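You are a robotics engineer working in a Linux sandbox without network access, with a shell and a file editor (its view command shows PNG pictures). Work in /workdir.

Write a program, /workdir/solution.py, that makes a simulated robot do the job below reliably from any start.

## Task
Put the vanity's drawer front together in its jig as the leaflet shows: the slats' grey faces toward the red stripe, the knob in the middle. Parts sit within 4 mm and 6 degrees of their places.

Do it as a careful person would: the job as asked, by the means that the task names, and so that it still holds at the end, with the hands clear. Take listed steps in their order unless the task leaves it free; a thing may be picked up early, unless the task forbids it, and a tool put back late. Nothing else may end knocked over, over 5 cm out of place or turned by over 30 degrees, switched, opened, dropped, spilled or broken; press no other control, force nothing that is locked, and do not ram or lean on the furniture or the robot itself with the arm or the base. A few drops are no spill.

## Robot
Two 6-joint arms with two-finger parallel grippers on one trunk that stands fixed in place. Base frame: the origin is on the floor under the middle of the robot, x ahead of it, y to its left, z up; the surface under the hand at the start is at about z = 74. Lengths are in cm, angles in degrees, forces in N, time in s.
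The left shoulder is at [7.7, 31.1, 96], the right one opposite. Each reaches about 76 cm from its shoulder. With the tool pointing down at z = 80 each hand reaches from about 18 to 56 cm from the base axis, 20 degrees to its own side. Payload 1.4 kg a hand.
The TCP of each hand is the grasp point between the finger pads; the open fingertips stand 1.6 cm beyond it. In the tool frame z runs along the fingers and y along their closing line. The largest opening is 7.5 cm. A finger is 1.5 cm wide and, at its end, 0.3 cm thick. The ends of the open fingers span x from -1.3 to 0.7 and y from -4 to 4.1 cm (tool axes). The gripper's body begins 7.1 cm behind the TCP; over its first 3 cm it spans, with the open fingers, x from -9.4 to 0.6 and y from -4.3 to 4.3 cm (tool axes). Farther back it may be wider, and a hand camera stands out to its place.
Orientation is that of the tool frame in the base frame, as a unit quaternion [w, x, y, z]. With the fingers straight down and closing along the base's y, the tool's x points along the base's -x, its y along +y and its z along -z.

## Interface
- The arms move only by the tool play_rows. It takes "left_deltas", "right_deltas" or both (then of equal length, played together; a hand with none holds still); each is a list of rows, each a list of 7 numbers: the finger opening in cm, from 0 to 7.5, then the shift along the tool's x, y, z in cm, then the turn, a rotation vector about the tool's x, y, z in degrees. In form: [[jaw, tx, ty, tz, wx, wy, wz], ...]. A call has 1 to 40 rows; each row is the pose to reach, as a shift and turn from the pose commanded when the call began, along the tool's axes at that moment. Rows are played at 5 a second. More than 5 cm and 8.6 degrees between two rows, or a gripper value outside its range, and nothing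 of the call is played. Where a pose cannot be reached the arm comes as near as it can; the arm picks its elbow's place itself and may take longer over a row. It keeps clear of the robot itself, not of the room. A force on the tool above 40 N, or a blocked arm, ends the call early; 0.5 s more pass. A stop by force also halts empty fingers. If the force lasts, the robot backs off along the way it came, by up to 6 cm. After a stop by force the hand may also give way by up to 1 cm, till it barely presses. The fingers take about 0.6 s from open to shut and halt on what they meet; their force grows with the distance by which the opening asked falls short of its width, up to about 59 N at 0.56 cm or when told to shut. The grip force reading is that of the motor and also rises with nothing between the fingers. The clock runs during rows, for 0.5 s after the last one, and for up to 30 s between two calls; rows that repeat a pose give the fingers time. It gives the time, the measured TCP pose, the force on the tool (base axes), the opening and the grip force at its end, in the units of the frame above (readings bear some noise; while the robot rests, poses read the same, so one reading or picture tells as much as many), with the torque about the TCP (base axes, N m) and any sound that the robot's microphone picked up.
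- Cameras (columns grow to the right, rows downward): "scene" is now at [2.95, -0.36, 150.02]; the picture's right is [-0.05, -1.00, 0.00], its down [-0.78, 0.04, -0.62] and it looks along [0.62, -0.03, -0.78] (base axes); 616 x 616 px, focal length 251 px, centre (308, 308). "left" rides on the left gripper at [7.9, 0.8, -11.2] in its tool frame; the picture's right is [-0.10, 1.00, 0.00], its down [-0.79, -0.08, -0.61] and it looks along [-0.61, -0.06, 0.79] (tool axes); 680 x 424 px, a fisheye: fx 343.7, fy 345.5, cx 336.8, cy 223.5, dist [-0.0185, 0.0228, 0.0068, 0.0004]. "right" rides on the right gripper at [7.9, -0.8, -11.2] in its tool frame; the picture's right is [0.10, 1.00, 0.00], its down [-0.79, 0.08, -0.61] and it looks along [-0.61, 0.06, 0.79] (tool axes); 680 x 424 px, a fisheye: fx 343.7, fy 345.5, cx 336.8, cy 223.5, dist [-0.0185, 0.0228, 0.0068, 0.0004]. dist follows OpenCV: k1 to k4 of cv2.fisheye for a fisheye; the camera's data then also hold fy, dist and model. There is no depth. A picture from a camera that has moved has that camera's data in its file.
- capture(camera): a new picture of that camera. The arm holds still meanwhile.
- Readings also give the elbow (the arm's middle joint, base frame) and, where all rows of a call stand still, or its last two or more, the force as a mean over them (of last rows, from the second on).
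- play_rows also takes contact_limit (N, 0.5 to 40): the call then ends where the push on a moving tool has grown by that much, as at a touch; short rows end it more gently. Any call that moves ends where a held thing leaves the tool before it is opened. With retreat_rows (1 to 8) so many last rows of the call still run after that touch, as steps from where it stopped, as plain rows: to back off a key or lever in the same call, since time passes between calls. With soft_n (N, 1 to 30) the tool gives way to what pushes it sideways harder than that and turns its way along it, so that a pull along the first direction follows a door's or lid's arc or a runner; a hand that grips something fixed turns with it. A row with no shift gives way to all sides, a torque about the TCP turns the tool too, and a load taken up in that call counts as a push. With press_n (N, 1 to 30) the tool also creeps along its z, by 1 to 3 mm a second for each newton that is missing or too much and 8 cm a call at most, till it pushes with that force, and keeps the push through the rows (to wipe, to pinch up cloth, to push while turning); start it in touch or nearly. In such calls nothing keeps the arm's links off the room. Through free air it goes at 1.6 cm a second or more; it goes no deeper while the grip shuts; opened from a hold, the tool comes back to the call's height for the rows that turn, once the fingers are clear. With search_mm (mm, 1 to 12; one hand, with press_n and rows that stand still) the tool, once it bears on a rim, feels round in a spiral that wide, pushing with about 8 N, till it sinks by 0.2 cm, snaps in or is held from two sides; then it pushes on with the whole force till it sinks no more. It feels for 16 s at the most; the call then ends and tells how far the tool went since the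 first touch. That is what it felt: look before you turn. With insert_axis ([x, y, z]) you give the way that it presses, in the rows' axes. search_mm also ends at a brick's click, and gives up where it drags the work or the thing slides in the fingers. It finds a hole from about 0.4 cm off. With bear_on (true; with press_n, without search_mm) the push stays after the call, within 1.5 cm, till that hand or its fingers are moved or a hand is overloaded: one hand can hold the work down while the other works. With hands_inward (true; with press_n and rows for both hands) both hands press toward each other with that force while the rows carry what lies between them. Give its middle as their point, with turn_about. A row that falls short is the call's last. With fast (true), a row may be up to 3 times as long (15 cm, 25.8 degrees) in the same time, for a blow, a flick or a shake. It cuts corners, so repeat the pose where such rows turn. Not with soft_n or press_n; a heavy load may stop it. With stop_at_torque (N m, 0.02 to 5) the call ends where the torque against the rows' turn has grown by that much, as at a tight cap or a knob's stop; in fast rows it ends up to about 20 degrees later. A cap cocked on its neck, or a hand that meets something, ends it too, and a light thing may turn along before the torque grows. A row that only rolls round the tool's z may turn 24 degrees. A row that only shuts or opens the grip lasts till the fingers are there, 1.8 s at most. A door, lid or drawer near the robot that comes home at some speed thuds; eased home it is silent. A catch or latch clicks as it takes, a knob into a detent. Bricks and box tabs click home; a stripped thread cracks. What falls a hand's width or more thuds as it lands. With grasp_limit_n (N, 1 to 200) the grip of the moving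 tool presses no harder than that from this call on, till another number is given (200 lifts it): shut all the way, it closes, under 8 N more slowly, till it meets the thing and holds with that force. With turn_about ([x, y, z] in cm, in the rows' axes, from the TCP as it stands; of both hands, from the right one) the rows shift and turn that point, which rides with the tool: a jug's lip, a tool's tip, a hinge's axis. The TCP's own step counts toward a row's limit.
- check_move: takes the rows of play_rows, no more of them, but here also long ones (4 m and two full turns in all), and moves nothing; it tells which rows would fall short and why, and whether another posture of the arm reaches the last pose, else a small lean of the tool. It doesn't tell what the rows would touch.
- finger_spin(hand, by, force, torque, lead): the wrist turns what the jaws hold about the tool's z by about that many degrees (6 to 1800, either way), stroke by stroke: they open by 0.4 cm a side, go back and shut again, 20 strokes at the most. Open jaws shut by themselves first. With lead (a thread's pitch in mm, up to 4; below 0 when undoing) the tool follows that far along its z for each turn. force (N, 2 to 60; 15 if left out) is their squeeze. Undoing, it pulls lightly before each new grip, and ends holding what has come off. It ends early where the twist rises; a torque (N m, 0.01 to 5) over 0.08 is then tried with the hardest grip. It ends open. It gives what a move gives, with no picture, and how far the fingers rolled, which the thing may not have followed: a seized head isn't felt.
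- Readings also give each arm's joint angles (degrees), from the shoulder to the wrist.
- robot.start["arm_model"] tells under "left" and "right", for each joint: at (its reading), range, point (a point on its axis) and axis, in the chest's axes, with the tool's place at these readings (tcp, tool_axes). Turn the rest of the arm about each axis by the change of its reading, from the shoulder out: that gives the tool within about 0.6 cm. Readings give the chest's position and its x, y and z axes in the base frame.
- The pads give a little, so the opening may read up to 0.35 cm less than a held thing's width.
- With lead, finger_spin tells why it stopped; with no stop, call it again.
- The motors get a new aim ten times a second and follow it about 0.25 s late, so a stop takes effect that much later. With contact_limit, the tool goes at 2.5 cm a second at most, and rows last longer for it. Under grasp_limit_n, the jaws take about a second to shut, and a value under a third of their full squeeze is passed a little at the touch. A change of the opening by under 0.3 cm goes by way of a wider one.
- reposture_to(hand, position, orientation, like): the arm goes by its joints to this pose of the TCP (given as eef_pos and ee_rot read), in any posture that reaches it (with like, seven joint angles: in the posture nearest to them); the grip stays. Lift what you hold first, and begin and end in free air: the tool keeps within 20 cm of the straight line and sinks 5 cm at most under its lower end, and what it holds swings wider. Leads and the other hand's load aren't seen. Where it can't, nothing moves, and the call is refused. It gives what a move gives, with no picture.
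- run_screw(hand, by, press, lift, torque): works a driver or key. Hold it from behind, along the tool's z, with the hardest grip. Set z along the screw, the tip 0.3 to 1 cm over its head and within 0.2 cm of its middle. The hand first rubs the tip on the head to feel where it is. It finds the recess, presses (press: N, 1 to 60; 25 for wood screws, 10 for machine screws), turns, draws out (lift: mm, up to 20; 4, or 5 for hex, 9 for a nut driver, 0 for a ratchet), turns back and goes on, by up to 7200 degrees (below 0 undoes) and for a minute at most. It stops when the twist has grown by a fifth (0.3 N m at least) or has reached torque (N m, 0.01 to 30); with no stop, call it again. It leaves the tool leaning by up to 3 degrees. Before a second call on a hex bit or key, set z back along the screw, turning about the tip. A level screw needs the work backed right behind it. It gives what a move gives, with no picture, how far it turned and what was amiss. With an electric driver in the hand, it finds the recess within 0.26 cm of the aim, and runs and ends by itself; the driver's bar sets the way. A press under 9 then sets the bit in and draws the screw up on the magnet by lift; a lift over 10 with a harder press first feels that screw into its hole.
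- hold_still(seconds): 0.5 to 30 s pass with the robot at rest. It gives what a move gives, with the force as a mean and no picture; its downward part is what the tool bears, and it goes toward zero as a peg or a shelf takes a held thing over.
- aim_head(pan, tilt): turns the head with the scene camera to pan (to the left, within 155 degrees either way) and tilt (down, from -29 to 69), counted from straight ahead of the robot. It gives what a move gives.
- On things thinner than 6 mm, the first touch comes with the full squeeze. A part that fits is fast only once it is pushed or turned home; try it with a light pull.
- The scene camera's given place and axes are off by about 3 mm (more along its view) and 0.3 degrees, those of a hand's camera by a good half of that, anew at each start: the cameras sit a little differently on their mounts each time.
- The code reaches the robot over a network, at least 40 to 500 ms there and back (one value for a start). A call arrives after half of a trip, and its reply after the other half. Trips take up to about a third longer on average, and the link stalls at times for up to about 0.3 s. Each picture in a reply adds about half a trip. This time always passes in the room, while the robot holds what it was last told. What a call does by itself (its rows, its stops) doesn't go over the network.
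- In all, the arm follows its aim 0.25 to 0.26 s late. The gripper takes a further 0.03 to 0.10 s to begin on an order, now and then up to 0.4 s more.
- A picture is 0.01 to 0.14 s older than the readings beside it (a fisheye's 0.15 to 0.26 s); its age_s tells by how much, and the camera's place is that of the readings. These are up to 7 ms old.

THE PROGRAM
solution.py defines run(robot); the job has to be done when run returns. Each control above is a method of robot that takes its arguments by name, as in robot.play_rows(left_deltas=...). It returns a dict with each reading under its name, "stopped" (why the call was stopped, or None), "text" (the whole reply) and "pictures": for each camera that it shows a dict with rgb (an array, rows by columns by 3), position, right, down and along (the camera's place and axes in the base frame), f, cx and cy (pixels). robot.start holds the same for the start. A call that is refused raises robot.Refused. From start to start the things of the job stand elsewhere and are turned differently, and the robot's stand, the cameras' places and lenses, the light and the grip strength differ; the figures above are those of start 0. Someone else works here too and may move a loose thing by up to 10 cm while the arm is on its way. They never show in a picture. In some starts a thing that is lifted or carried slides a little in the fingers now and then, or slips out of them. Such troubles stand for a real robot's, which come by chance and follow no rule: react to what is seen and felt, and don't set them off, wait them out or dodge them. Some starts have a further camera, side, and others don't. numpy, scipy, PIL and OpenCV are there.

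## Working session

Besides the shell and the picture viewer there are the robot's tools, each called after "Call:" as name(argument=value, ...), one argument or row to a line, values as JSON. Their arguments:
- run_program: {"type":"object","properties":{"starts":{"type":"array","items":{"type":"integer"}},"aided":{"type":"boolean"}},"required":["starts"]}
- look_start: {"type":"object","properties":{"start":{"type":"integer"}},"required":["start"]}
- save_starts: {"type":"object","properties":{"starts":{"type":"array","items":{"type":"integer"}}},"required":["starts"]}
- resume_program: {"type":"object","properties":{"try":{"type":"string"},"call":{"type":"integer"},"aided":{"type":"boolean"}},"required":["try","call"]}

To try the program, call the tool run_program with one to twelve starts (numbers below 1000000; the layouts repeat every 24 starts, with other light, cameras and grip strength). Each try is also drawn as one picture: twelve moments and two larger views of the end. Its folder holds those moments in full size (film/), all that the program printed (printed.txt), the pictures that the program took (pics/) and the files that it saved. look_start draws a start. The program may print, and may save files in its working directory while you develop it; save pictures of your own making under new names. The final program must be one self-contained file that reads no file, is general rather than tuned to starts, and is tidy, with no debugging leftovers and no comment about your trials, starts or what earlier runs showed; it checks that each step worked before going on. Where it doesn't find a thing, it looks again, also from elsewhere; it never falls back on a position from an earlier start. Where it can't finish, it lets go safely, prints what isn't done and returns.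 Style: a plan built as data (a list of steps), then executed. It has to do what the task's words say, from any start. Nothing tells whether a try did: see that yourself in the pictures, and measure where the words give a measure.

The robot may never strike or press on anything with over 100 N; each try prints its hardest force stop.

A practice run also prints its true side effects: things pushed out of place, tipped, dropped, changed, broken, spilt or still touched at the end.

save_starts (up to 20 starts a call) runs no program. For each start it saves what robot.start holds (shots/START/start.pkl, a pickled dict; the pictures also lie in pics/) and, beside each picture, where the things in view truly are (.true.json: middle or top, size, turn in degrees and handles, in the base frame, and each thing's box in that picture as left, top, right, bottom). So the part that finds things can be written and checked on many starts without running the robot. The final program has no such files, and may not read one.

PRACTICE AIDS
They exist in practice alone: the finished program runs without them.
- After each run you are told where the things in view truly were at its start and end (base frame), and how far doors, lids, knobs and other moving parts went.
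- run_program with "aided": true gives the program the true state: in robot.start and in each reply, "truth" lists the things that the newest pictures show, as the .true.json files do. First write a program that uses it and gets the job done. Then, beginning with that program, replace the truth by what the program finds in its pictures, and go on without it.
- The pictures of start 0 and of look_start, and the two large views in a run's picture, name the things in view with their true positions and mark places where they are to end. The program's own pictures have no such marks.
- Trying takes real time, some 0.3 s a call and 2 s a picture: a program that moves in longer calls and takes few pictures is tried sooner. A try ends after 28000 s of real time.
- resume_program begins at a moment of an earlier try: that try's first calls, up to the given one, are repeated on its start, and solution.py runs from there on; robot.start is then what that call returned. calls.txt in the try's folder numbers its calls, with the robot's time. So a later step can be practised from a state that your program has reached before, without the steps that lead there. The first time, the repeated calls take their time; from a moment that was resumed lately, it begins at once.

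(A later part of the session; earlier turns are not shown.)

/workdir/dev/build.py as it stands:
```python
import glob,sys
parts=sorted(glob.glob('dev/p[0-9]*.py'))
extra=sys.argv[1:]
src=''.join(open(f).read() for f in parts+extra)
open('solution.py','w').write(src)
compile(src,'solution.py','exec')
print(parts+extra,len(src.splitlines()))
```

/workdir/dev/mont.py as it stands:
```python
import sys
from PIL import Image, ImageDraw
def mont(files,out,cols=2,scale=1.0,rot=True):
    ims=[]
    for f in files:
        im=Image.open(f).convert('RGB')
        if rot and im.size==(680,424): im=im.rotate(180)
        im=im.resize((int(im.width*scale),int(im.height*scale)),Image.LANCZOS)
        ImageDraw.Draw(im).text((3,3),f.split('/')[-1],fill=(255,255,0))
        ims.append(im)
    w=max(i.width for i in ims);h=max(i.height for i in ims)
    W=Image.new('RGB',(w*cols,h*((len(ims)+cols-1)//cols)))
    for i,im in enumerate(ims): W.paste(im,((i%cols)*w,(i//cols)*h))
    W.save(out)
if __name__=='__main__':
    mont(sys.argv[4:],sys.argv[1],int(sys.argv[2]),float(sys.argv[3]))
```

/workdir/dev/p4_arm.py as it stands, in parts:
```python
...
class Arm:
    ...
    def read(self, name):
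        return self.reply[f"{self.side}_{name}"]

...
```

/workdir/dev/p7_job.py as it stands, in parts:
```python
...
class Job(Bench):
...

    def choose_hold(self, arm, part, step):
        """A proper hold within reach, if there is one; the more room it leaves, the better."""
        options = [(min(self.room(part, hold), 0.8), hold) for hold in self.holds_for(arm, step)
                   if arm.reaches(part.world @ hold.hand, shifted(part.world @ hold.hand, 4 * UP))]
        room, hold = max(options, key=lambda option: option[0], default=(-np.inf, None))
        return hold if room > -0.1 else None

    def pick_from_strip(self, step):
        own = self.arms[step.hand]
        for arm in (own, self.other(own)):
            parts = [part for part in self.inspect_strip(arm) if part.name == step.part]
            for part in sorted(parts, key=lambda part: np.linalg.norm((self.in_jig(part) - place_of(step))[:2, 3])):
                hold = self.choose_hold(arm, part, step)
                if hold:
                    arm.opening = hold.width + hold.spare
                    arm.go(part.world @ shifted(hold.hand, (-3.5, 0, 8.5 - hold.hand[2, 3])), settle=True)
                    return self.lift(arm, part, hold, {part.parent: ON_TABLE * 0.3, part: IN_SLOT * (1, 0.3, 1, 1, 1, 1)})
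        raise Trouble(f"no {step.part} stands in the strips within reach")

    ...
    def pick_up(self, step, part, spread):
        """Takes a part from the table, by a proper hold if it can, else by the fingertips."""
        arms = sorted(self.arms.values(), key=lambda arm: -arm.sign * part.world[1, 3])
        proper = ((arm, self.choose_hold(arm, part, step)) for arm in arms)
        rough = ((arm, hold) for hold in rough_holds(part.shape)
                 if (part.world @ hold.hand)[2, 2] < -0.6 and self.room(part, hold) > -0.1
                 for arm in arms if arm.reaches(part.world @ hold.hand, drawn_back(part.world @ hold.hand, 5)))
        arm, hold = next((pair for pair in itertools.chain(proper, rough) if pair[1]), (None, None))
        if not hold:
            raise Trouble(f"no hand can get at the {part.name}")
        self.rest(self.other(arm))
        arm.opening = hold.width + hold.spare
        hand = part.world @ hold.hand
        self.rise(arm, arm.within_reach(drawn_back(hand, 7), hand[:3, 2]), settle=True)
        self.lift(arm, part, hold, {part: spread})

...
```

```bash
    s=_fit(views,things,free,fitted,radii,priors)
    if not _QUIET[0]: _report(f'r{radii[0]}',views,things,before,fitted,s)
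    return s
_best=best_fit;_EV=[]
def best_fit(views,things,thing,guesses,prior=None):
    before={thing:guesses[0][0].copy()};_QUIET[0]=1;_EV.clear()
    if DUMP: _dump('best',views,things,index=things.index(thing),guesses=[(g[0] if thing.parent is None else thing.parent.world@g[0],)+tuple(g[1:]) for g in guesses])
    try: s=_best(views,things,thing,guesses,prior)
    finally: _QUIET[0]=0
    _report(f'best {np.round(_EV).astype(int)}',views,things,before,[thing],{thing:s})
    return s
_play=Arm.play
def _play2(self,path,**o):
    r=None;job=_JOB[0]
    try: _play(self,path,**o)
    except Trouble as t: r=t
    want=self.chain.forward(path[-1])[0]
    held=f' held {twist(job.in_jig(self.held))}' if self.held else ''
    _log(f' {self.side} {sys._getframe(1).f_code.co_name}<{sys._getframe(2).f_code.co_name} n{len(path)} t{self.reply["t"]} at {self.tool.world[:3,3]} err {self.tool.world[:3,3]-want[:3,3]} F{self.read("wrist_force")} w{self.read("width")}{held}',r or '')
    if r or 'short' in self.reply['text'] or 'sound' in self.reply['text']: _log('   TEXT',[l for l in self.reply['text'].splitlines() if not l.startswith(('left_','right_','chest','head','t:'))])
    if r: raise r
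Arm.play=_play2
_view=Bench.view
def _view2(self,camera):
    cap=self.robot.capture
    class R:
        def capture(s,**k):
            r=cap(**k)
            tr=r.get('truth')
            if tr:
                tr=tr if isinstance(tr,list) else tr.get('things',tr)
                _log('   truth',' | '.join(f"{t['name'].split()[0][:2]}{t['name'].split()[-1][:3]} {t['centre']} y{t['yaw']+90:.0f} t{t['tilt']}" for t in tr if 'centre' in t and t['name']!='leaflet' and (t['centre'][2]>80.5 or t['tilt']>4)))
            return r
    robot,self.robot=self.robot,R()
    try: return _view(self,camera)
    finally: self.robot=robot
Bench.view=_view2
def _wrap(name):
    f=getattr(Job,name)
    def g(self,*a,**k):
        _JOB[0]=self
        _log(f'== {name}',[x[:3] if isinstance(x,Step) else x for x in a if isinstance(x,(str,Step,float))],f'{time.time()-_T0:.0f}s')
        try: return f(self,*a,**k)
        except Trouble as t: _log('!! TROUBLE in',name,t);raise
    setattr(Job,name,g)
for _n in ('survey','calibrate','do','inspect','take','release','check','enter','seat','nudge','back_off','put_back','measure','find_fallen','pick_up','hand_over','approach'):
    if hasattr(Job,_n): _wrap(_n)
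_KEYS={id(v):k for k,v in SHAPES.items()}
def _key(shape): return _KEYS.get(id(shape)) or round(2*(shape.corners[-1][:,1].min()+.08),1)
_vinit=View.__init__
def _vinit2(self,picture,*a):
    _vinit(self,picture,*a); self.pic=picture
View.__init__=_vinit2
def _dump(name,views,things,**more):
    d=dict(things=[(_key(t.shape),t.world) for t in things],**more,
      views=[dict(pic={**v.pic,'rgb':cv2.imencode('.png',np.asarray(v.pic['rgb']))[1]},cam=v.camera.world,blinds=[(_key(t.shape),t.world) for t in v.blinds]) for v in views])
    pickle.dump(d,open(f'state_{_N[0]+1:03d}_{name}.pkl','wb'))
_evid=evidence
def evidence(*a):
    r=_evid(*a);_EV.append(r);return r
_cov=covered
def covered(view,things,thing):
    r=_cov(view,things,thing)
    if r<0.93: _log('      covered',thing.name,round(float(r),2))
    return r
_sf=search_fallen
def search_fallen(views,things,shape,spot,radius,apart):
    _dump('head' if len(views)==1 else 'fallen',views,things,kind=_key(shape),spot=spot,radius=radius,apart=apart)
    r=_sf(views,things,shape,spot,radius,apart)
    for p in r[:3]: _log('      likely',twist(p))
    return r
_tk=Job.take
def _tk2(self,arm,part,hold,*a):
    _log('   hold',arm.side,twist(hold.hand),hold.width,hold.spare,'proper' if hold.turn is not None else 'rough','tool z',(part.world@hold.hand)[:3,2]);return _tk(self,arm,part,hold,*a)
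Job.take=_tk2
DUMP=False
E
cat > dev/states.py <<'E'
def _shape(k): return SHAPES[k] if isinstance(k,str) else hand_shape(k)
def load_state(f):
    d=pickle.load(open(f,'rb'))
    things=[Thing(_shape(k),P,name=k) for k,P in d['things']]
    views=[View({**v['pic'],'rgb':cv2.imdecode(v['pic']['rgb'],1)},Thing(local=v['cam']),[Thing(_shape(k),P) for k,P in v['blinds']]) for v in d['views']]
    return things,views,d
E
cat > dev/t_holds.py <<'E'
exec(open('/workdir/dev/load.py').read())
L=pickle.load(open('dev/layouts.pkl','rb'))
class R: pass
def make(k):
    r=R(); r.start=pickle.load(open(f'shots/{k}/start.pkl','rb')); job=Job(r)
    job.jig=Thing(SHAPES['jig'],pose((48,-5,74)),name='jig')
    strips=sorted([P for n,P in L[k]['truth'] if n=='strip'],key=lambda P:-P[1,3])
    for s,P in zip(job.strips.values(),strips): s.local=P
    for n,P in L[k]['truth']:
        if n=='top rail': job.rail.local=P
        elif n!='strip':
            t=Thing(SHAPES[n],P,name=n); t.attach(job.strips['left' if P[1,3]>0 else 'right']); job.loose.append(t)
    return job
if __name__=='__main__':
  for k in range(24):
    job=make(k); out=[]; t0=time.time()
    for step in PLAN:
        arm=job.arms[step.hand]
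        parts=[p for p in job.loose if p.name==step.part and (p.parent is job.strips[step.hand] or p is job.rail)]
        part=min(parts,key=lambda part: np.linalg.norm((job.in_jig(part) - place_of(step))[:2, 3]))
        h=job.choose_hold(arm,part,step)
        if h is None: out.append('NONE '+str(np.round([job.room(part,x) for x in job.holds_for(arm,step)][:4],1)))
        else:
            g=inv(h.turn)@h.hand
            out.append(f"{np.degrees(np.arccos(-g[2,2])):.0f}{'' if np.allclose(h.turn,np.eye(4)) else 'T'}({job.room(part,h):.1f})")
        job.loose.remove(part); job.placed[step]=Thing(part.shape,place_of(step),job.jig,part.name)
    print(k,*out,f'{time.time()-t0:.0f}s')
E
python3 dev/build.py dev/x_log.py && python3 dev/t_holds.py
```

```text
['dev/p1_geom.py', 'dev/p1b_shapes.py', 'dev/p2_view.py', 'dev/p3_find.py', 'dev/p4_arm.py', 'dev/p5_holds.py', 'dev/p6_bench.py', 'dev/p7_job.py', 'dev/x_log.py'] 1622
0 27(1.0) 27(1.2) 27(2.1) 27(1.5) 33(1.1) 27(5.8) 52(1.7) 24(1.4) 10s
1 27(1.0) 27(1.3) 27(5.8) 27(1.5) 33(1.2) 27(5.8) 52(1.7) 24(1.4) 10s
2 27(1.0) 27(1.3) 27(7.6) 27(1.5) 33(1.1) 30(8.4) 52(1.7) 24(1.4) 9s
3 27(1.1) 27(1.3) 27(3.6) 27(1.5) 33(1.2) 27(8.4) 52(1.7) 24(1.4) 10s
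4 27(0.9) 27(1.2) 27(5.8) 27(1.5) 33(1.2) 27(5.8) 52(1.7) 24T(1.4) 10s
5 27(1.0) 27(1.3) 27(4.6) 27(1.5) 33(1.1) 27(5.8) 52(1.7) 24(1.4) 11s
6 27(0.9) 27(1.2) 27(2.2) 27(1.5) 33(1.1) 27(5.8) 52(1.7) 24(1.4) 10s
7 27(1.0) 27(1.3) 27(4.8) 27(1.5) 33(1.1) 27(5.8) 52(1.7) 24(1.4) 9s
8 36(1.1) 27(1.3) 27(5.8) 27(1.5) 33(1.2) 27(5.8) 52(2.8) 24(1.4) 11s
9 27(0.9) 27(1.2) 27(2.2) 27(1.5) 33(1.2) 27(5.8) 52(1.7) 24(1.4) 11s
10 27(1.1) 27(1.2) 33(0.6) 27(1.4) 33(1.2) 27(3.4) 52(1.7) 24(1.4) 9s
11 39(1.0) 27(1.3) 27(4.6) 27(1.4) 33(1.2) 27(5.8) 49(0.2) 24(1.4) 10s
12 27(1.0) 27(1.3) 27(5.8) 27(1.5) 33(1.2) 27(5.8) 52(1.7) 24(1.4) 10s
13 27(1.0) 27(1.3) 30(0.6) 27(1.5) 33(1.1) 27(5.8) 52(1.7) 24(1.4) 10s
14 27(1.0) 27(1.3) 27(3.1) 27(1.5) 33(1.2) 27(5.8) 52(1.7) 24(1.4) 10s
15 27(1.0) 27(1.3) 27(2.4) 27(1.4) 33(1.2) 27(5.8) 52(1.7) 24(1.4) 10s
16 27(1.1) 27(1.3) 27(2.2) 27(1.5) 33(1.1) 27(8.4) 52(1.7) 24(1.4) 11s
17 27(1.0) 27(1.3) 27(2.2) 27(1.5) 33(1.2) 27(5.8) 52(1.7) 24(1.4) 10s
18 27(1.0) 27(1.3) 27(5.8) 27(1.4) 33(1.1) 27(5.8) 52(1.7) 24T(1.4) 11s
19 27(1.0) 27(1.2) 24(0.7) 27(1.5) 33(1.1) 27(5.8) 52(1.7) 24(1.4) 11s
20 27(0.9) 27(1.3) 27(3.6) 27(1.5) 33(1.2) 27(5.8) 52(1.7) 24T(1.4) 9sTraceback (most recent call last):
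  File "/workdir/dev/t_holds.py", line 16, in <module>
    job=make(k); out=[]; t0=time.time()
  File "/workdir/dev/t_holds.py", line 12, in make
    t=Thing(SHAPES[n],P,name=n); t.attach(job.strips['left' if P[1,3]>0 else 'right']); job.loose.append(t)
            ~~~~~~^^^
KeyError: None
```

```bash
cd /workdir; python3 - <<'E'
import json,glob
for k in range(24):
    f=glob.glob(f'shots/{k}/pics/*scene*.true.json')[0]
    t=json.load(open(f)); t=t if isinstance(t,list) else t.get('things',t)
    print(k,[(x['name'],x.get('centre')) for x in t if x['name'] not in ('drawer stile','plain slat','knob slat','grooved rail','slotted strip')])
E
python3 - <<'E'
def sub(path, old, new):
    s=open(path).read()
    assert s.count(old)==1, (path, old, s.count(old))
    open(path,'w').write(s.replace(old,new))
import os; os.chdir('/workdir')
sub('dev/p7_job.py','''    def choose_hold(self, arm, part, step):
        """A proper hold within reach, if there is one; the more room it leaves, the better."""
''','''    def choose_hold(self, arm, part, step, least_room):
        """A proper hold within reach, if there is one; the more room it leaves, the better."""
''')
sub('dev/p7_job.py','return hold if room > -0.1 else None','return hold if room > least_room else None')
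sub('dev/p7_job.py','hold = self.choose_hold(arm, part, step)\n','hold = self.choose_hold(arm, part, step, -1)\n')
sub('dev/p7_job.py','(arm, self.choose_hold(arm, part, step))','(arm, self.choose_hold(arm, part, step, -0.1))')
sub('dev/t_holds.py','job.choose_hold(arm,part,step)','job.choose_hold(arm,part,step,-1)')
sub('dev/t_holds.py',"elif n!='strip':","elif n and n!='strip':")
E
python3 dev/build.py dev/x_log.py
```

```text
0 []
1 []
2 []
3 []
4 []
5 []
6 []
7 []
8 []
9 []
10 []
11 []
12 []
13 []
14 []
15 []
16 []
17 []
18 []
19 []
20 []
21 [('leaflet', [70.2, 5.7, 87.3])]
22 []
23 []
['dev/p1_geom.py', 'dev/p1b_shapes.py', 'dev/p2_view.py', 'dev/p3_find.py', 'dev/p4_arm.py', 'dev/p5_holds.py', 'dev/p6_bench.py', 'dev/p7_job.py', 'dev/x_log.py'] 1622
```

Call:
run_program(
  starts=[31,52,56,59],
  aided=true,
)

```text
start 31: the program ran to its end; ended at 680 s after 230 calls; force stops 0; side effects: none; picture: runs/015_start31/film.png
truly, at the start (base frame, cm): drawer stile middle [43.4, 16.0, 80.1], turned -95.0 degrees; plain slat middle [44.0, 22.5, 80.1], turned -95.0 degrees; plain slat middle [45.1, 35.1, 80.1], turned -95.0 degrees; knob slat middle [43.0, 29.1, 80.0], turned -95.0 degrees; plain slat middle [51.4, -26.9, 80.1], turned -83.0 degrees; plain slat middle [53.1, -40.8, 80.1], turned -83.0 degrees; drawer stile middle [52.2, -33.9, 80.1], turned -83.0 degrees; grooved rail middle [37.9, -25.9, 76.2], turned -90.0 degrees; slotted strip middle [44.2, 25.5, 75.3], turned -95.0 degrees; slotted strip middle [52.5, -35.9, 75.3], turned -83.0 degrees
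truly, at the end (base frame, cm): drawer stile middle [48.0, 5.1, 83.0], turned -90.0 degrees; plain slat middle [48.0, 1.5, 82.9], turned -90.0 degrees; plain slat middle [48.0, -1.7, 82.9], turned -90.0 degrees; knob slat middle [46.5, -5.1, 82.9], turned -90.0 degrees; plain slat middle [48.0, -11.5, 82.9], turned -90.0 degrees; plain slat middle [48.0, -8.3, 82.9], turned -90.0 degrees; drawer stile middle [48.0, -15.0, 83.0], turned -90.0 degrees; grooved rail middle [38.0, -26.0, 76.2], turned -90.0 degrees; slotted strip middle [44.2, 25.5, 75.3], turned -95.0 degrees; slotted strip middle [52.4, -35.9, 75.3], turned -83.0 degrees
Trying again: the right arm was stopped: stopped in row 10 (right hand): the held thing left the tool; the commanded pose is now the measured one
Trying again: the top rail cannot be passed to the right hand
Trying again: the top rail cannot be passed to the right hand
Trying again: the top rail cannot be passed to the right hand
Stopped: the top rail cannot be passed to the right hand. Not done: top rail

start 52: the program ran to its end; ended at 901 s after 223 calls; force stops 0; side effects: none; picture: runs/015_start52/film.png
truly, at the start (base frame, cm): drawer stile middle [41.9, 18.9, 80.1], turned -102.0 degrees; plain slat middle [43.2, 25.3, 80.1], turned -102.0 degrees; plain slat middle [45.8, 37.7, 80.1], turned -102.0 degrees; knob slat middle [43.0, 32.0, 80.0], turned -102.0 degrees; plain slat middle [52.9, -31.5, 80.1], turned -62.0 degrees; plain slat middle [59.4, -44.0, 80.1], turned -62.0 degrees; drawer stile middle [56.1, -37.8, 80.1], turned -62.0 degrees; grooved rail middle [37.1, -31.0, 76.2], turned -66.0 degrees; slotted strip middle [43.8, 28.2, 75.3], turned -102.0 degrees; slotted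 strip middle [57.1, -39.5, 75.3], turned -62.0 degrees; leaflet middle [74.2, 0.6, 87.3], turned -74.0 degrees
truly, at the end (base frame, cm): drawer stile middle [48.0, 5.0, 83.0], turned -90.0 degrees; plain slat middle [48.0, 1.5, 82.9], turned -90.0 degrees; plain slat middle [48.0, -1.7, 82.9], turned -90.0 degrees; knob slat middle [42.8, 32.0, 80.0], turned -102.0 degrees; plain slat middle [48.0, -11.5, 82.9], turned -90.0 degrees; plain slat middle [51.9, -23.9, 74.4], turned -115.0 degrees; drawer stile middle [48.0, -15.0, 83.0], turned -90.0 degrees; grooved rail middle [37.1, -31.0, 76.2], turned -66.0 degrees; slotted strip middle [43.8, 28.2, 75.3], turned -102.0 degrees; slotted strip middle [57.0, -39.5, 75.3], turned -62.0 degrees
Trying again: the right arm was stopped: stopped in row 19 (right hand): the held thing left the tool; the commanded pose is now the measured one
Trying again: the fallen slat was not found
Trying again: the slat is no longer where it was seen
Trying again: no hand can get at the slat
Stopped: no hand can get at the slat. Not done: slat, knob slat, top rail

start 56: the program ran to its end; ended at 553 s after 217 calls; force stops 0; side effects: none; picture: runs/015_start56/film.png
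truly, at the start (base frame, cm): drawer stile middle [61.8, 7.1, 80.1], turned -79.0 degrees; plain slat middle [60.5, 13.5, 80.1], turned -79.0 degrees; plain slat middle [58.1, 26.0, 80.1], turned -79.0 degrees; knob slat middle [57.7, 19.6, 80.0], turned -79.0 degrees; plain slat middle [51.7, -29.8, 80.1], turned -87.0 degrees; plain slat middle [52.3, -43.7, 80.1], turned -87.0 degrees; drawer stile middle [52.0, -36.7, 80.1], turned -87.0 degrees; grooved rail middle [32.5, -34.7, 76.2], turned -89.0 degrees; slotted strip middle [52.1, -38.7, 75.3], turned -87.0 degrees
truly, at the end (base frame, cm): drawer stile middle [48.0, 5.0, 83.0], turned -90.0 degrees; plain slat middle [48.0, 1.5, 82.9], turned -90.0 degrees; plain slat middle [48.0, -1.7, 82.9], turned -90.0 degrees; knob slat middle [46.6, -5.1, 82.9], turned -90.0 degrees; plain slat middle [48.0, -11.5, 82.9], turned -90.0 degrees; plain slat middle [48.0, -8.3, 82.9], turned -90.0 degrees; drawer stile middle [48.0, -15.0, 83.0], turned -90.0 degrees; grooved rail middle [48.0, -5.0, 88.2], turned -90.0 degrees; slotted strip middle [52.1, -38.7, 75.3], turned -87.0 degrees

start 59: the program ran to its end; ended at 565 s after 216 calls; force stops 0; side effects: none; picture: runs/015_start59/film.png
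truly, at the start (base frame, cm): drawer stile middle [58.4, 3.6, 80.1], turned -68.0 degrees; plain slat middle [56.0, 9.6, 80.1], turned -68.0 degrees; plain slat middle [51.3, 21.4, 80.1], turned -68.0 degrees; knob slat middle [52.1, 15.0, 80.0], turned -68.0 degrees; plain slat middle [54.5, -26.1, 80.1], turned -78.0 degrees; plain slat middle [57.5, -39.8, 80.1], turned -78.0 degrees; drawer stile middle [56.0, -33.0, 80.1], turned -78.0 degrees; grooved rail middle [35.9, -31.1, 76.2], turned -113.0 degrees; slotted strip middle [56.4, -34.9, 75.3], turned -78.0 degrees
truly, at the end (base frame, cm): drawer stile middle [48.0, 5.0, 83.0], turned -90.0 degrees; plain slat middle [48.0, 1.4, 82.9], turned -90.0 degrees; plain slat middle [48.0, -1.8, 82.9], turned -90.0 degrees; knob slat middle [46.6, -5.0, 82.9], turned -90.0 degrees; plain slat middle [48.0, -11.5, 82.9], turned -90.0 degrees; plain slat middle [48.0, -8.3, 82.9], turned -90.0 degrees; drawer stile middle [48.0, -15.0, 83.0], turned -90.0 degrees; grooved rail middle [48.0, -5.0, 88.2], turned -90.0 degrees; slotted strip middle [56.4, -34.9, 75.3], turned -78.0 degrees
```

```bash
cd /workdir; grep -n -A75 "TROUBLE in approach" runs/015_start31/log.txt | grep -v truth | cut -c1-200 | head -80; echo; grep -A130 "TROUBLE in approach" runs/015_start52/log.txt | grep -v "truth" | cut -c1-200 | head -130
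```

```text
563:!! TROUBLE in approach the right arm was stopped: stopped in row 10 (right hand): the held thing left the tool; the commanded pose is now the measured one
564-== back_off [] 539s
565-== back_off [] 539s
566- right grip<back_off n3 t519.7 at [ 39.97 -20.05  93.24] err [ 0.06 -0.04 -0.03] F[0.3, 0.0, -0.3] w0.02 held [ -8.06 -14.62  18.09   0.03   0.36  -0.75] 
567-== find_fallen [] 539s
568- right go<rise n19 t524.3 at [ 29.04 -41.93  98.97] err [ 0.04  0.07 -0.01] F[-1.9, 1.5, -1.8] w0.02 
570-      likely [ 36.64 -26.2   77.87  -0.32 138.52   4.24]
571-      likely [ 70.85 -35.96 101.9  129.28 -47.   -66.21]
572-      likely [  71.61  -12.58   80.91   -7.61 -149.81   30.42]
573- right go<rise n19 t534.0 at [ 30.75 -29.79  93.06] err [ 0.17 -0.09  0.06] F[-0.2, 0.7, -0.2] w0.02 
575-  fit#93 r9 jig:0.96 stile:0.50 slat:0.12
576-      tool [-0.    0.01 -0.03 -0.03 -0.12 -0.07] 
577- right go<rise n24 t540.3 at [ 30.62 -22.75  92.97] err [ 0.05 -0.04 -0.01] F[0.5, -0.1, 0.8] w0.02 
579-  fit#94 r9 jig:0.97 stile:0.84 stile:0.78 slat:0.66 slat:0.84 slat:0.80 slat:0.40 knob slat:0.79
580-      tool [-0.04 -0.02  0.1  -0.19 -0.2  -0.13] 
581-      likely [ 37.98 -25.84  76.36 179.75   0.87   0.62]
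582-      likely [ 37.83 -26.41  76.06  -0.92 122.33   0.41]
583-      likely [  37.73  -26.21   76.75 -177.86   -0.95   -9.71]
584-  fit#95 best [78 32 78 37 37 78] top rail:0.69
585-      top rail [-0.33  0.47  0.1   0.67 -0.36  0.58]  at [  37.65  -26.31   76.26 -179.58    0.04   -0.06]
586-== pick_up [('top rail', 'right', 0.0)] 577s
587- right go<rise n8 t559.7 at [ 29.08 -41.95  99.11] err [0.11 0.06 0.08] F[-0.6, 1.2, -1.8] w0.02 
588- left go<rise n34 t567.3 at [ 38.04 -16.1   83.9 ] err [ 0.39  0.07 -0.33] F[0.6, -0.9, -0.2] w4.21 
589-   hold left [ -0.    -6.7   -1.84 -23.51 -23.51 -87.75] 2.0 2.2 rough tool z [ 0.   -0.49 -0.87]
590-== take [] 591s
592-  fit#96 r24 jig:0.93 top rail:0.66 stile:0.90 slat:0.20
593-      tool [-0.07 -0.01  0.14 -0.14  0.27  0.12] 
594-      top rail [ 0.08 -0.12 -0.11  0.23 -0.21  0.31]  at [  37.73  -26.19   76.37 -179.34    0.53    0.27]
595- left go<take n17 t572.4 at [ 38.19 -19.1   78.99] err [0.41 0.04 0.08] F[-0.3, 0.7, -1.0] w4.21 
597-  fit#97 r9 jig:0.93 top rail:0.67 stile:0.83
598-      tool [0.07 0.02 0.02 0.03 0.04 0.04] 
599-      top rail [-0.02 -0.01  0.05 -0.13 -0.62  0.18]  at [  37.71  -26.18   76.32 -179.47    0.79    1.24]
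600- left ease<take n9 t575.4 at [ 37.81 -19.64  77.84] err [ 0.02  0.01 -0.13] F[0.6, -0.5, 0.6] w4.21 
601- left grip<take n3 t577.1 at [ 37.76 -19.64  77.87] err [-0.03  0.01 -0.1 ] F[-1.0, 1.4, 0.6] w1.91 
602- left ease<lift n10 t579.8 at [ 37.61 -19.24  80.22] err [-0.15  0.4  -0.66] F[-1.4, 0.7, -1.5] w1.91 held [ -10.48  -20.43    4.52 -178.16    0.39    1.9 ] 
603-== hand_over [('top rail', 'right', 0.0)] 601s
604-!! TROUBLE in hand_over the top rail cannot be passed to the right hand
605-== back_off [] 614s
606- left grip<back_off n3 t593.5 at [ 37.62 -19.26  80.22] err [-0.13  0.38 -0.67] F[-0.7, 1.2, -0.4] w1.91 held [ -10.46  -20.45    4.52 -178.16    0.38    1.9 ] 
607- left ease<back_off n25 t601.7 at [ 37.39 -18.98  95.89] err [-0.23  0.28 -0.76] F[-3.1, 5.3, -3.0] w1.91 held [ -10.16  -20.12   20.11 -174.79    0.4   -27.19] 
608-== back_off [] 638s
609- right grip<back_off n3 t603.2 at [ 29.15 -41.93  99.15] err [0.18 0.08 0.12] F[-0.1, -0.4, 0.0] w1.5 
610-== hand_over [('top rail', 'right', 0.0)] 639s
611-!! TROUBLE in hand_over the top rail cannot be passed to the right hand
612-== back_off [] 657s
613- left grip<back_off n3 t621.1 at [ 37.45 -19.01  95.94] err [-0.17  0.25 -0.71] F[-0.2, -0.1, -0.9] w1.91 held [ -10.07  -20.16   20.18 -174.91    0.1   -27.38] 
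614- left ease<back_off n7 t623.6 at [ 37.23 -18.66  94.86] err [-0.22  0.36 -0.77] F[-0.2, 0.8, -0.8] w1.91 held [ -10.33  -19.77   18.96 -173.96    0.55  -25.76] 
615-== back_off [] 670s
616-== hand_over [('top rail', 'right', 0.0)] 670s
617-!! TROUBLE in hand_over the top rail cannot be passed to the right hand
618-== back_off [] 683s
619- left grip<back_off n3 t637.1 at [ 37.23 -18.67  94.87] err [-0.22  0.35 -0.76] F[-1.4, 0.5, -1.6] w1.91 held [ -10.33  -19.78   18.97 -173.96    0.55  -25.76] 
620- left ease<back_off n9 t640.0 at [ 37.08 -18.29  96.16] err [-0.15  0.38 -1.47] F[0.8, -3.1, -0.1] w1.91 held [ -10.37  -19.34   20.09 -171.22    1.06  -31.42] 
621-== back_off [] 698s
622-== hand_over [('top rail', 'right', 0.0)] 698s
623-!! TROUBLE in hand_over the top rail cannot be passed to the right hand
624-== back_off [] 711s
625- left grip<back_off n3 t653.1 at [ 37.08 -18.28  96.15] err [-0.15  0.39 -1.48] F[0.5, -1.4, -1.2] w1.91 held [ -10.39  -19.33   20.08 -171.25    1.23  -31.2 ] 
626- left ease<back_off n7 t655.6 at [ 36.76 -18.08  95.56] err [-0.31  0.19 -1.07] F[2.8, -6.1, 0.5] w1.91 held [ -10.77  -19.08   19.32 -170.13    2.14  -29.67] 
627-== back_off [] 724s
628-!! TROUBLE in do the top rail cannot be passed to the right hand
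629-== put_back [] 724s
630- left go<rise n22 t661.7 at [ 37.53 -19.14  80.11] err [-0.23  0.5  -0.76] F[0.5, -1.1, -0.6] w1.91 held [ -10.58  -20.32    4.38 -177.83    0.64    2.1 ] 
631- left ease<put_back n23 t667.1 at [ 38.04 -19.74  77.9 ] err [ 0.28 -0.1   0.52] F[0.2, -0.7, -0.6] w1.91 held [ -10.07  -20.97    2.4  -179.92    1.02    0.3 ] 
632- left grip<put_back n3 t668.6 at [ 38.05 -19.99  78.16] err [ 0.29 -0.35  0.79] F[-0.7, 0.5, 0.8] w3.55 
633-== back_off [] 737s
634- left ease<back_off n24 t674.6 at [ 38.16 -20.52  92.52] err [ 0.11 -0.53  0.69] F[-0.6, 1.5, -0.7] w3.55 
635- left go<rise n21 t679.6 at [29.49 41.74 99.05] err [ 0.49 -0.26  0.05] F[0.1, -1.3, -1.0] w3.55 

!! TROUBLE in approach the right arm was stopped: stopped in row 19 (right hand): the held thing left the tool; the commanded pose is now the measured one
== back_off [] 420s
== back_off [] 420s
 right grip<back_off n3 t379.6 at [46.5  -7.07 98.86] err [0.02 0.06 0.08] F[0.0, 0.3, -0.2] w0.01 held [-2.01 -2.79 20.37 -6.59 -0.23  0.64] 
== find_fallen [] 421s
 right go<rise n14 t383.1 at [ 28.9  -41.95  99.22] err [-0.1   0.05  0.22] F[1.6, -0.7, 0.5] w0.01 
      likely [ 65.98  13.3   75.47 -78.24  45.25  37.16]
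      likely [ 68.62   3.11  75.13 -71.68  57.96  31.69]
      likely [ 61.87   3.51  83.3  130.02  21.81 -32.61]
 left go<rise n27 t396.7 at [59.99 10.06 92.68] err [ 0.07  0.27 -0.32] F[0.1, 0.6, 0.3] w7.5 
  fit#72 r9 
      tool [0. 0. 0. 0. 0. 0.] 
 left go<rise n24 t404.5 at [58.93 17.48 92.66] err [-0.12  0.19 -0.34] F[2.1, -1.1, 0.9] w7.5 
  fit#73 r9 jig:0.96 stile:0.95 slat:0.10
      tool [ 0.   -0.02  0.02  0.17  0.15  0.08] 
      likely [ 66.37  10.72  75.3   90.84  23.1  -49.08]
      likely [ 67.    10.65  75.15  81.87  43.78 -48.5 ]
      likely [ 66.09  10.06  75.37  87.14  29.08 -44.42]
  fit#74 best [-46 -35 -42 -43 -38 -36] slat:0.34
      slat [  1.09   0.89  -0.6  -14.11  12.87  -8.44]  at [ 67.89  10.87  75.14  82.41  43.83 -40.7 ]
 left go<rise n25 t430.6 at [60.77 -1.31 93.25] err [-0.05  0.07  0.25] F[-1.3, 0.4, 0.0] w7.5 
  fit#75 r9 
      tool [0. 0. 0. 0. 0. 0.] 
 left go<rise n25 t440.6 at [54.51 11.15 92.61] err [-0.25  0.04 -0.4 ] F[0.7, -0.7, -0.2] w7.5 
  fit#76 r9 jig:0.96 stile:0.70 stile:0.92 slat:0.61 slat:0.42 slat:0.65
      tool [-0.09  0.03  0.04 -0.03  0.18 -0.04] 
      likely [  69.59   -0.43   81.05 -159.8    22.94   49.66]
      likely [ 70.76  -0.69  80.92  12.31  34.02 -11.41]
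      likely [ 70.31  -0.23  79.77   9.17  34.35 -10.14]
  fit#77 best [-49 -46 -39 -44 -38 -49] slat:0.41
      slat [  0.63  -0.4    0.96 -14.62  -7.73  -7.94]  at [  69.72    0.08   79.95 -167.14    4.45   65.06]
 left go<rise n25 t460.4 at [55.77  0.   92.96] err [-0.02  0.03 -0.04] F[0.8, 0.0, -0.3] w7.5 
  fit#78 r9 stile:0.83 slat:0.83
      tool [-0.14 -0.1  -0.01 -0.14  0.22 -0.09] 
 left go<rise n25 t468.1 at [51.42  9.5  93.06] err [-0.05 -0.    0.06] F[-1.9, -0.3, -0.6] w7.5 
  fit#79 r9 jig:0.96 stile:0.89 stile:0.87 slat:0.69 slat:0.67 slat:0.88
      tool [-0.    0.02 -0.06 -0.23 -0.04  0.05] 
      likely [ 67.21   1.63  76.89  96.62  32.5  -46.94]
      likely [ 68.48   1.9   75.93 -67.34  46.96  27.19]
      likely [ 67.21  -5.07  76.4  -98.48  46.98  39.93]
  fit#80 best [-33 -34  -9 -35 -35 -20] slat:0.43
      slat [  1.38   1.4    7.65 153.19  -8.79   7.38]  at [ 67.38  -6.18  75.66 -94.96  47.28  44.51]
 left go<rise n14 t483.9 at [29.24 42.19 98.94] err [ 0.24  0.21 -0.03] F[-1.0, -0.5, -0.7] w7.5 
 right go<rise n23 t489.2 at [ 40.19 -10.94  93.41] err [-0.01  0.15  0.41] F[-0.4, -0.8, -0.2] w0.01 
  fit#81 r9 jig:0.98 stile:0.90 stile:0.93 slat:0.80 slat:0.64 slat:0.31
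      tool [-0.01 -0.01 -0.04 -0.   -0.22 -0.19] 
 right go<rise n24 t495.1 at [40.26 -4.01 93.21] err [0.06 0.07 0.23] F[-1.3, -1.2, 0.0] w0.01 
  fit#82 r9 jig:0.98 stile:0.85 stile:0.74 slat:0.26 slat:0.71 slat:0.90
      tool [-0.01  0.    0.02 -0.11 -0.11 -0.09] 
      likely [52.87  3.51 87.3  47.78  5.71 -0.92]
      likely [ 54.95   1.94  86.11 155.2    9.94  -8.5 ]
      likely [54.48  2.04 85.32 -7.17 30.14  0.19]
  fit#83 best [-21 -17  -9  -8 -13 -12] slat:0.49
      slat [  1.02  -2.03   0.99 -41.97  66.43 -14.85]  at [53.86  1.43 86.37  0.07 70.48 14.39]
!! TROUBLE in find_fallen the fallen slat was not found
== back_off [] 570s
== back_off [] 570s
 right grip<back_off n3 t510.5 at [40.15 -4.06 93.  ] err [-0.04  0.03  0.04] F[0.6, 0.4, 1.0] w1.49 
== find_fallen [] 576s
 right go<rise n14 t513.9 at [ 28.7  -41.85  99.05] err [-0.29  0.16  0.06] F[0.0, 0.0, -0.7] w1.49 
      likely [ 65.29  13.01  76.05  92.58  40.63 -31.54]
      likely [ 68.47   3.12  75.23 -69.01  58.61  32.06]
      likely [ 71.05  -6.34  79.61 -59.56  -4.49  40.33]
 left go<rise n26 t525.1 at [59.16  9.55 92.92] err [-0.07  0.04 -0.07] F[0.6, -0.6, -0.6] w7.5 
  fit#84 r9 
      tool [0. 0. 0. 0. 0. 0.] 
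 left go<rise n25 t532.6 at [54.86 19.03 92.79] err [-0.04  0.01 -0.21] F[-0.9, -0.4, 0.5] w7.5 
  fit#85 r9 jig:0.95 stile:0.62 stile:0.86 slat:0.51 slat:0.74 slat:0.70
      tool [ 0.01  0.02  0.03  0.05  0.07 -0.03] 
      likely [ 65.87   8.45  79.56 -10.03  46.45  -6.77]
      likely [  65.54    8.41   77.3  -133.75   32.33   63.03]
      likely [ 66.22   8.3   79.04 -12.91  46.56  -7.99]
  fit#86 best [-37 -50 -33 -41 -42 -42] slat:0.36
      slat [ 1.14  0.5  -1.02 -8.13 -2.08  1.71]  at [ 65.93   8.63  77.96 -17.08  45.    -1.67]
 left go<rise n25 t560.6 at [60.75 -1.5  92.85] err [ 0.07 -0.11 -0.17] F[0.2, -0.7, -0.1] w7.5 
  fit#87 r9 
      tool [0. 0. 0. 0. 0. 0.] 
 left go<rise n25 t570.4 at [52.72 12.12 93.04] err [-0.16  0.    0.04] F[0.5, -1.4, 1.0] w7.5 
  fit#88 r9 jig:0.96 stile:0.91 stile:0.84 slat:0.77 slat:0.67 slat:0.78
      tool [ 0.   -0.04 -0.03  0.02 -0.06  0.02] 
      likely [ 70.13   0.49  75.41  83.06  36.07 -45.95]
      likely [ 69.67   0.39  75.6   79.87  36.68 -47.48]
      likely [ 69.31   0.74  76.13  82.23  36.6  -47.83]
  fit#89 best [-32 -31 -32 -38 -34 -45] slat:0.37
      slat [-0.45 -0.57 -0.04  0.9  -0.52 -2.63]  at [ 69.41   0.61  75.42  83.05  37.41 -48.74]
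 left go<rise n14 t590.2 at [28.93 42.49 99.22] err [-0.08  0.47  0.24] F[-0.4, 0.0, 0.5] w7.5 
 right go<rise n24 t599.6 at [ 54.7  -16.12  93.39] err [0.97 0.23 0.39] F[-3.5, -1.2, -1.3] w1.49 
  fit#90 r9 jig:0.95 stile:0.80 stile:0.68 slat:0.80 slat:0.65 slat:0.75
      tool [ 0.46  0.08  0.07  0.11  0.15 -0.08] 
 right go<rise n26 t611.2 at [64.49 -3.13 92.34] err [-0.54 -0.19 -0.81] F[-3.7, -2.5, -1.0] w1.49 
  fit#91 r9 
      tool [0. 0. 0. 0. 0. 0.] 
      likely [ 71.44  -5.33  81.13 -60.89  45.57  32.67]
      likely [ 71.9   -5.24  80.12 111.11  20.38 -32.52]
      likely [ 71.42  -5.88  80.44 -84.72  50.6   -6.7 ]
  fit#92 best [-29 -31 -23 -30 -39 -34] slat:0.51
      slat [  1.08   0.41  -1.23 -15.91  37.18 -35.86]  at [ 71.42  -6.27  79.72 -97.55  50.76 -13.06]
 right go<rise n26 t630.4 at [ 40.04 -11.13  93.14] err [-0.19 -0.05  0.13] F[-0.1, 1.0, 0.4] w1.49 
  fit#93 r9 jig:0.98 stile:0.85 stile:0.93 slat:0.85 slat:0.13
      tool [-0.14 -0.03 -0.04 -0.06 -0.2  -0.13] 
 right go<rise n24 t636.3 at [40.11 -4.17 92.86] err [-0.04 -0.12 -0.11] F[-0.5, -0.2, -0.6] w1.49 
  fit#94 r9 jig:0.99 stile:0.87 stile:0.59 slat:0.71 slat:0.90
      tool [-0.08 -0.03  0.   -0.04  0.03 -0.06] 
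      likely [ 55.74   1.29  85.74 114.62  67.49   6.91]
      likely [ 55.05   1.78  86.49 -48.49   2.19  56.86]
      likely [ 57.66  -1.35  82.9  126.24  31.84   4.39]
  fit#95 best [  2 -24 -14 -13 -21 -26] slat:0.78
      slat [  0.63   0.24   0.18 -15.42   4.    -3.09]  at [56.34  1.61 85.6  99.68 68.23 17.62]
      covered slat 0.9
== pick_up [('slat', 'right', -3.27)] 741s
 right go<rise n14 t658.6 at [ 28.82 -41.88  99.1 ] err [-0.13  0.1   0.13] F[-0.3, 0.7, -0.2] w1.49 
 left go<rise n25 t664.3 at [51.42  7.65 94.86] err [ 0.07 -0.14  0.31] F[5.7, -2.5, 1.0] w3.01 
   hold left [ -0.     0.6   -5.19  23.51  23.51 -87.75] 0.8 2.2 rough tool z [ 0.28 -0.47 -0.84]
```

```bash
cd /workdir; ls runs/015_start52/pics | grep scene; ls runs/015_start52/*.pkl runs/015_start31/*.pkl; ls runs/015_start31/pics | grep scene; python3 - <<'E'
from PIL import Image
import glob
ims=[]
for r in ('015_start52','015_start31'):
    f=sorted(glob.glob(f'runs/{r}/pics/*scene*.png'))[1]
    ims.append(Image.open(f).convert('RGB').crop((130,200,490,430)).resize((1080,690),Image.LANCZOS))
W=Image.new('RGB',(1080,1380)); W.paste(ims[0],(0,0)); W.paste(ims[1],(0,690)); W.save('v/a.png')
E
python3 dev/mont.py v/b.png 2 0.7 runs/015_start31/fit_095a.jpg runs/015_start31/fit_095b.jpg runs/015_start31/fit_096a.jpg runs/015_start31/fit_097a.jpg
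```

```text
000_scene.json
000_scene.png
004_scene.json
004_scene.png
189_scene.json
189_scene.png
213_scene.json
213_scene.png
239_scene.json
239_scene.png
255_scene.json
255_scene.png
runs/015_start31/state_093_head.pkl
runs/015_start31/state_095_fallen.pkl
runs/015_start52/state_072_head.pkl
runs/015_start52/state_074_fallen.pkl
runs/015_start52/state_077_fallen.pkl
runs/015_start52/state_080_fallen.pkl
runs/015_start52/state_083_fallen.pkl
runs/015_start52/state_084_head.pkl
runs/015_start52/state_086_fallen.pkl
runs/015_start52/state_089_fallen.pkl
runs/015_start52/state_092_fallen.pkl
runs/015_start52/state_095_fallen.pkl
runs/015_start52/state_097_head.pkl
runs/015_start52/state_099_fallen.pkl
runs/015_start52/state_102_fallen.pkl
runs/015_start52/state_105_fallen.pkl
runs/015_start52/state_106_head.pkl
runs/015_start52/state_108_fallen.pkl
runs/015_start52/state_111_fallen.pkl
runs/015_start52/state_114_fallen.pkl
000_scene.json
000_scene.png
002_scene.json
002_scene.png
246_scene.json
246_scene.png
```

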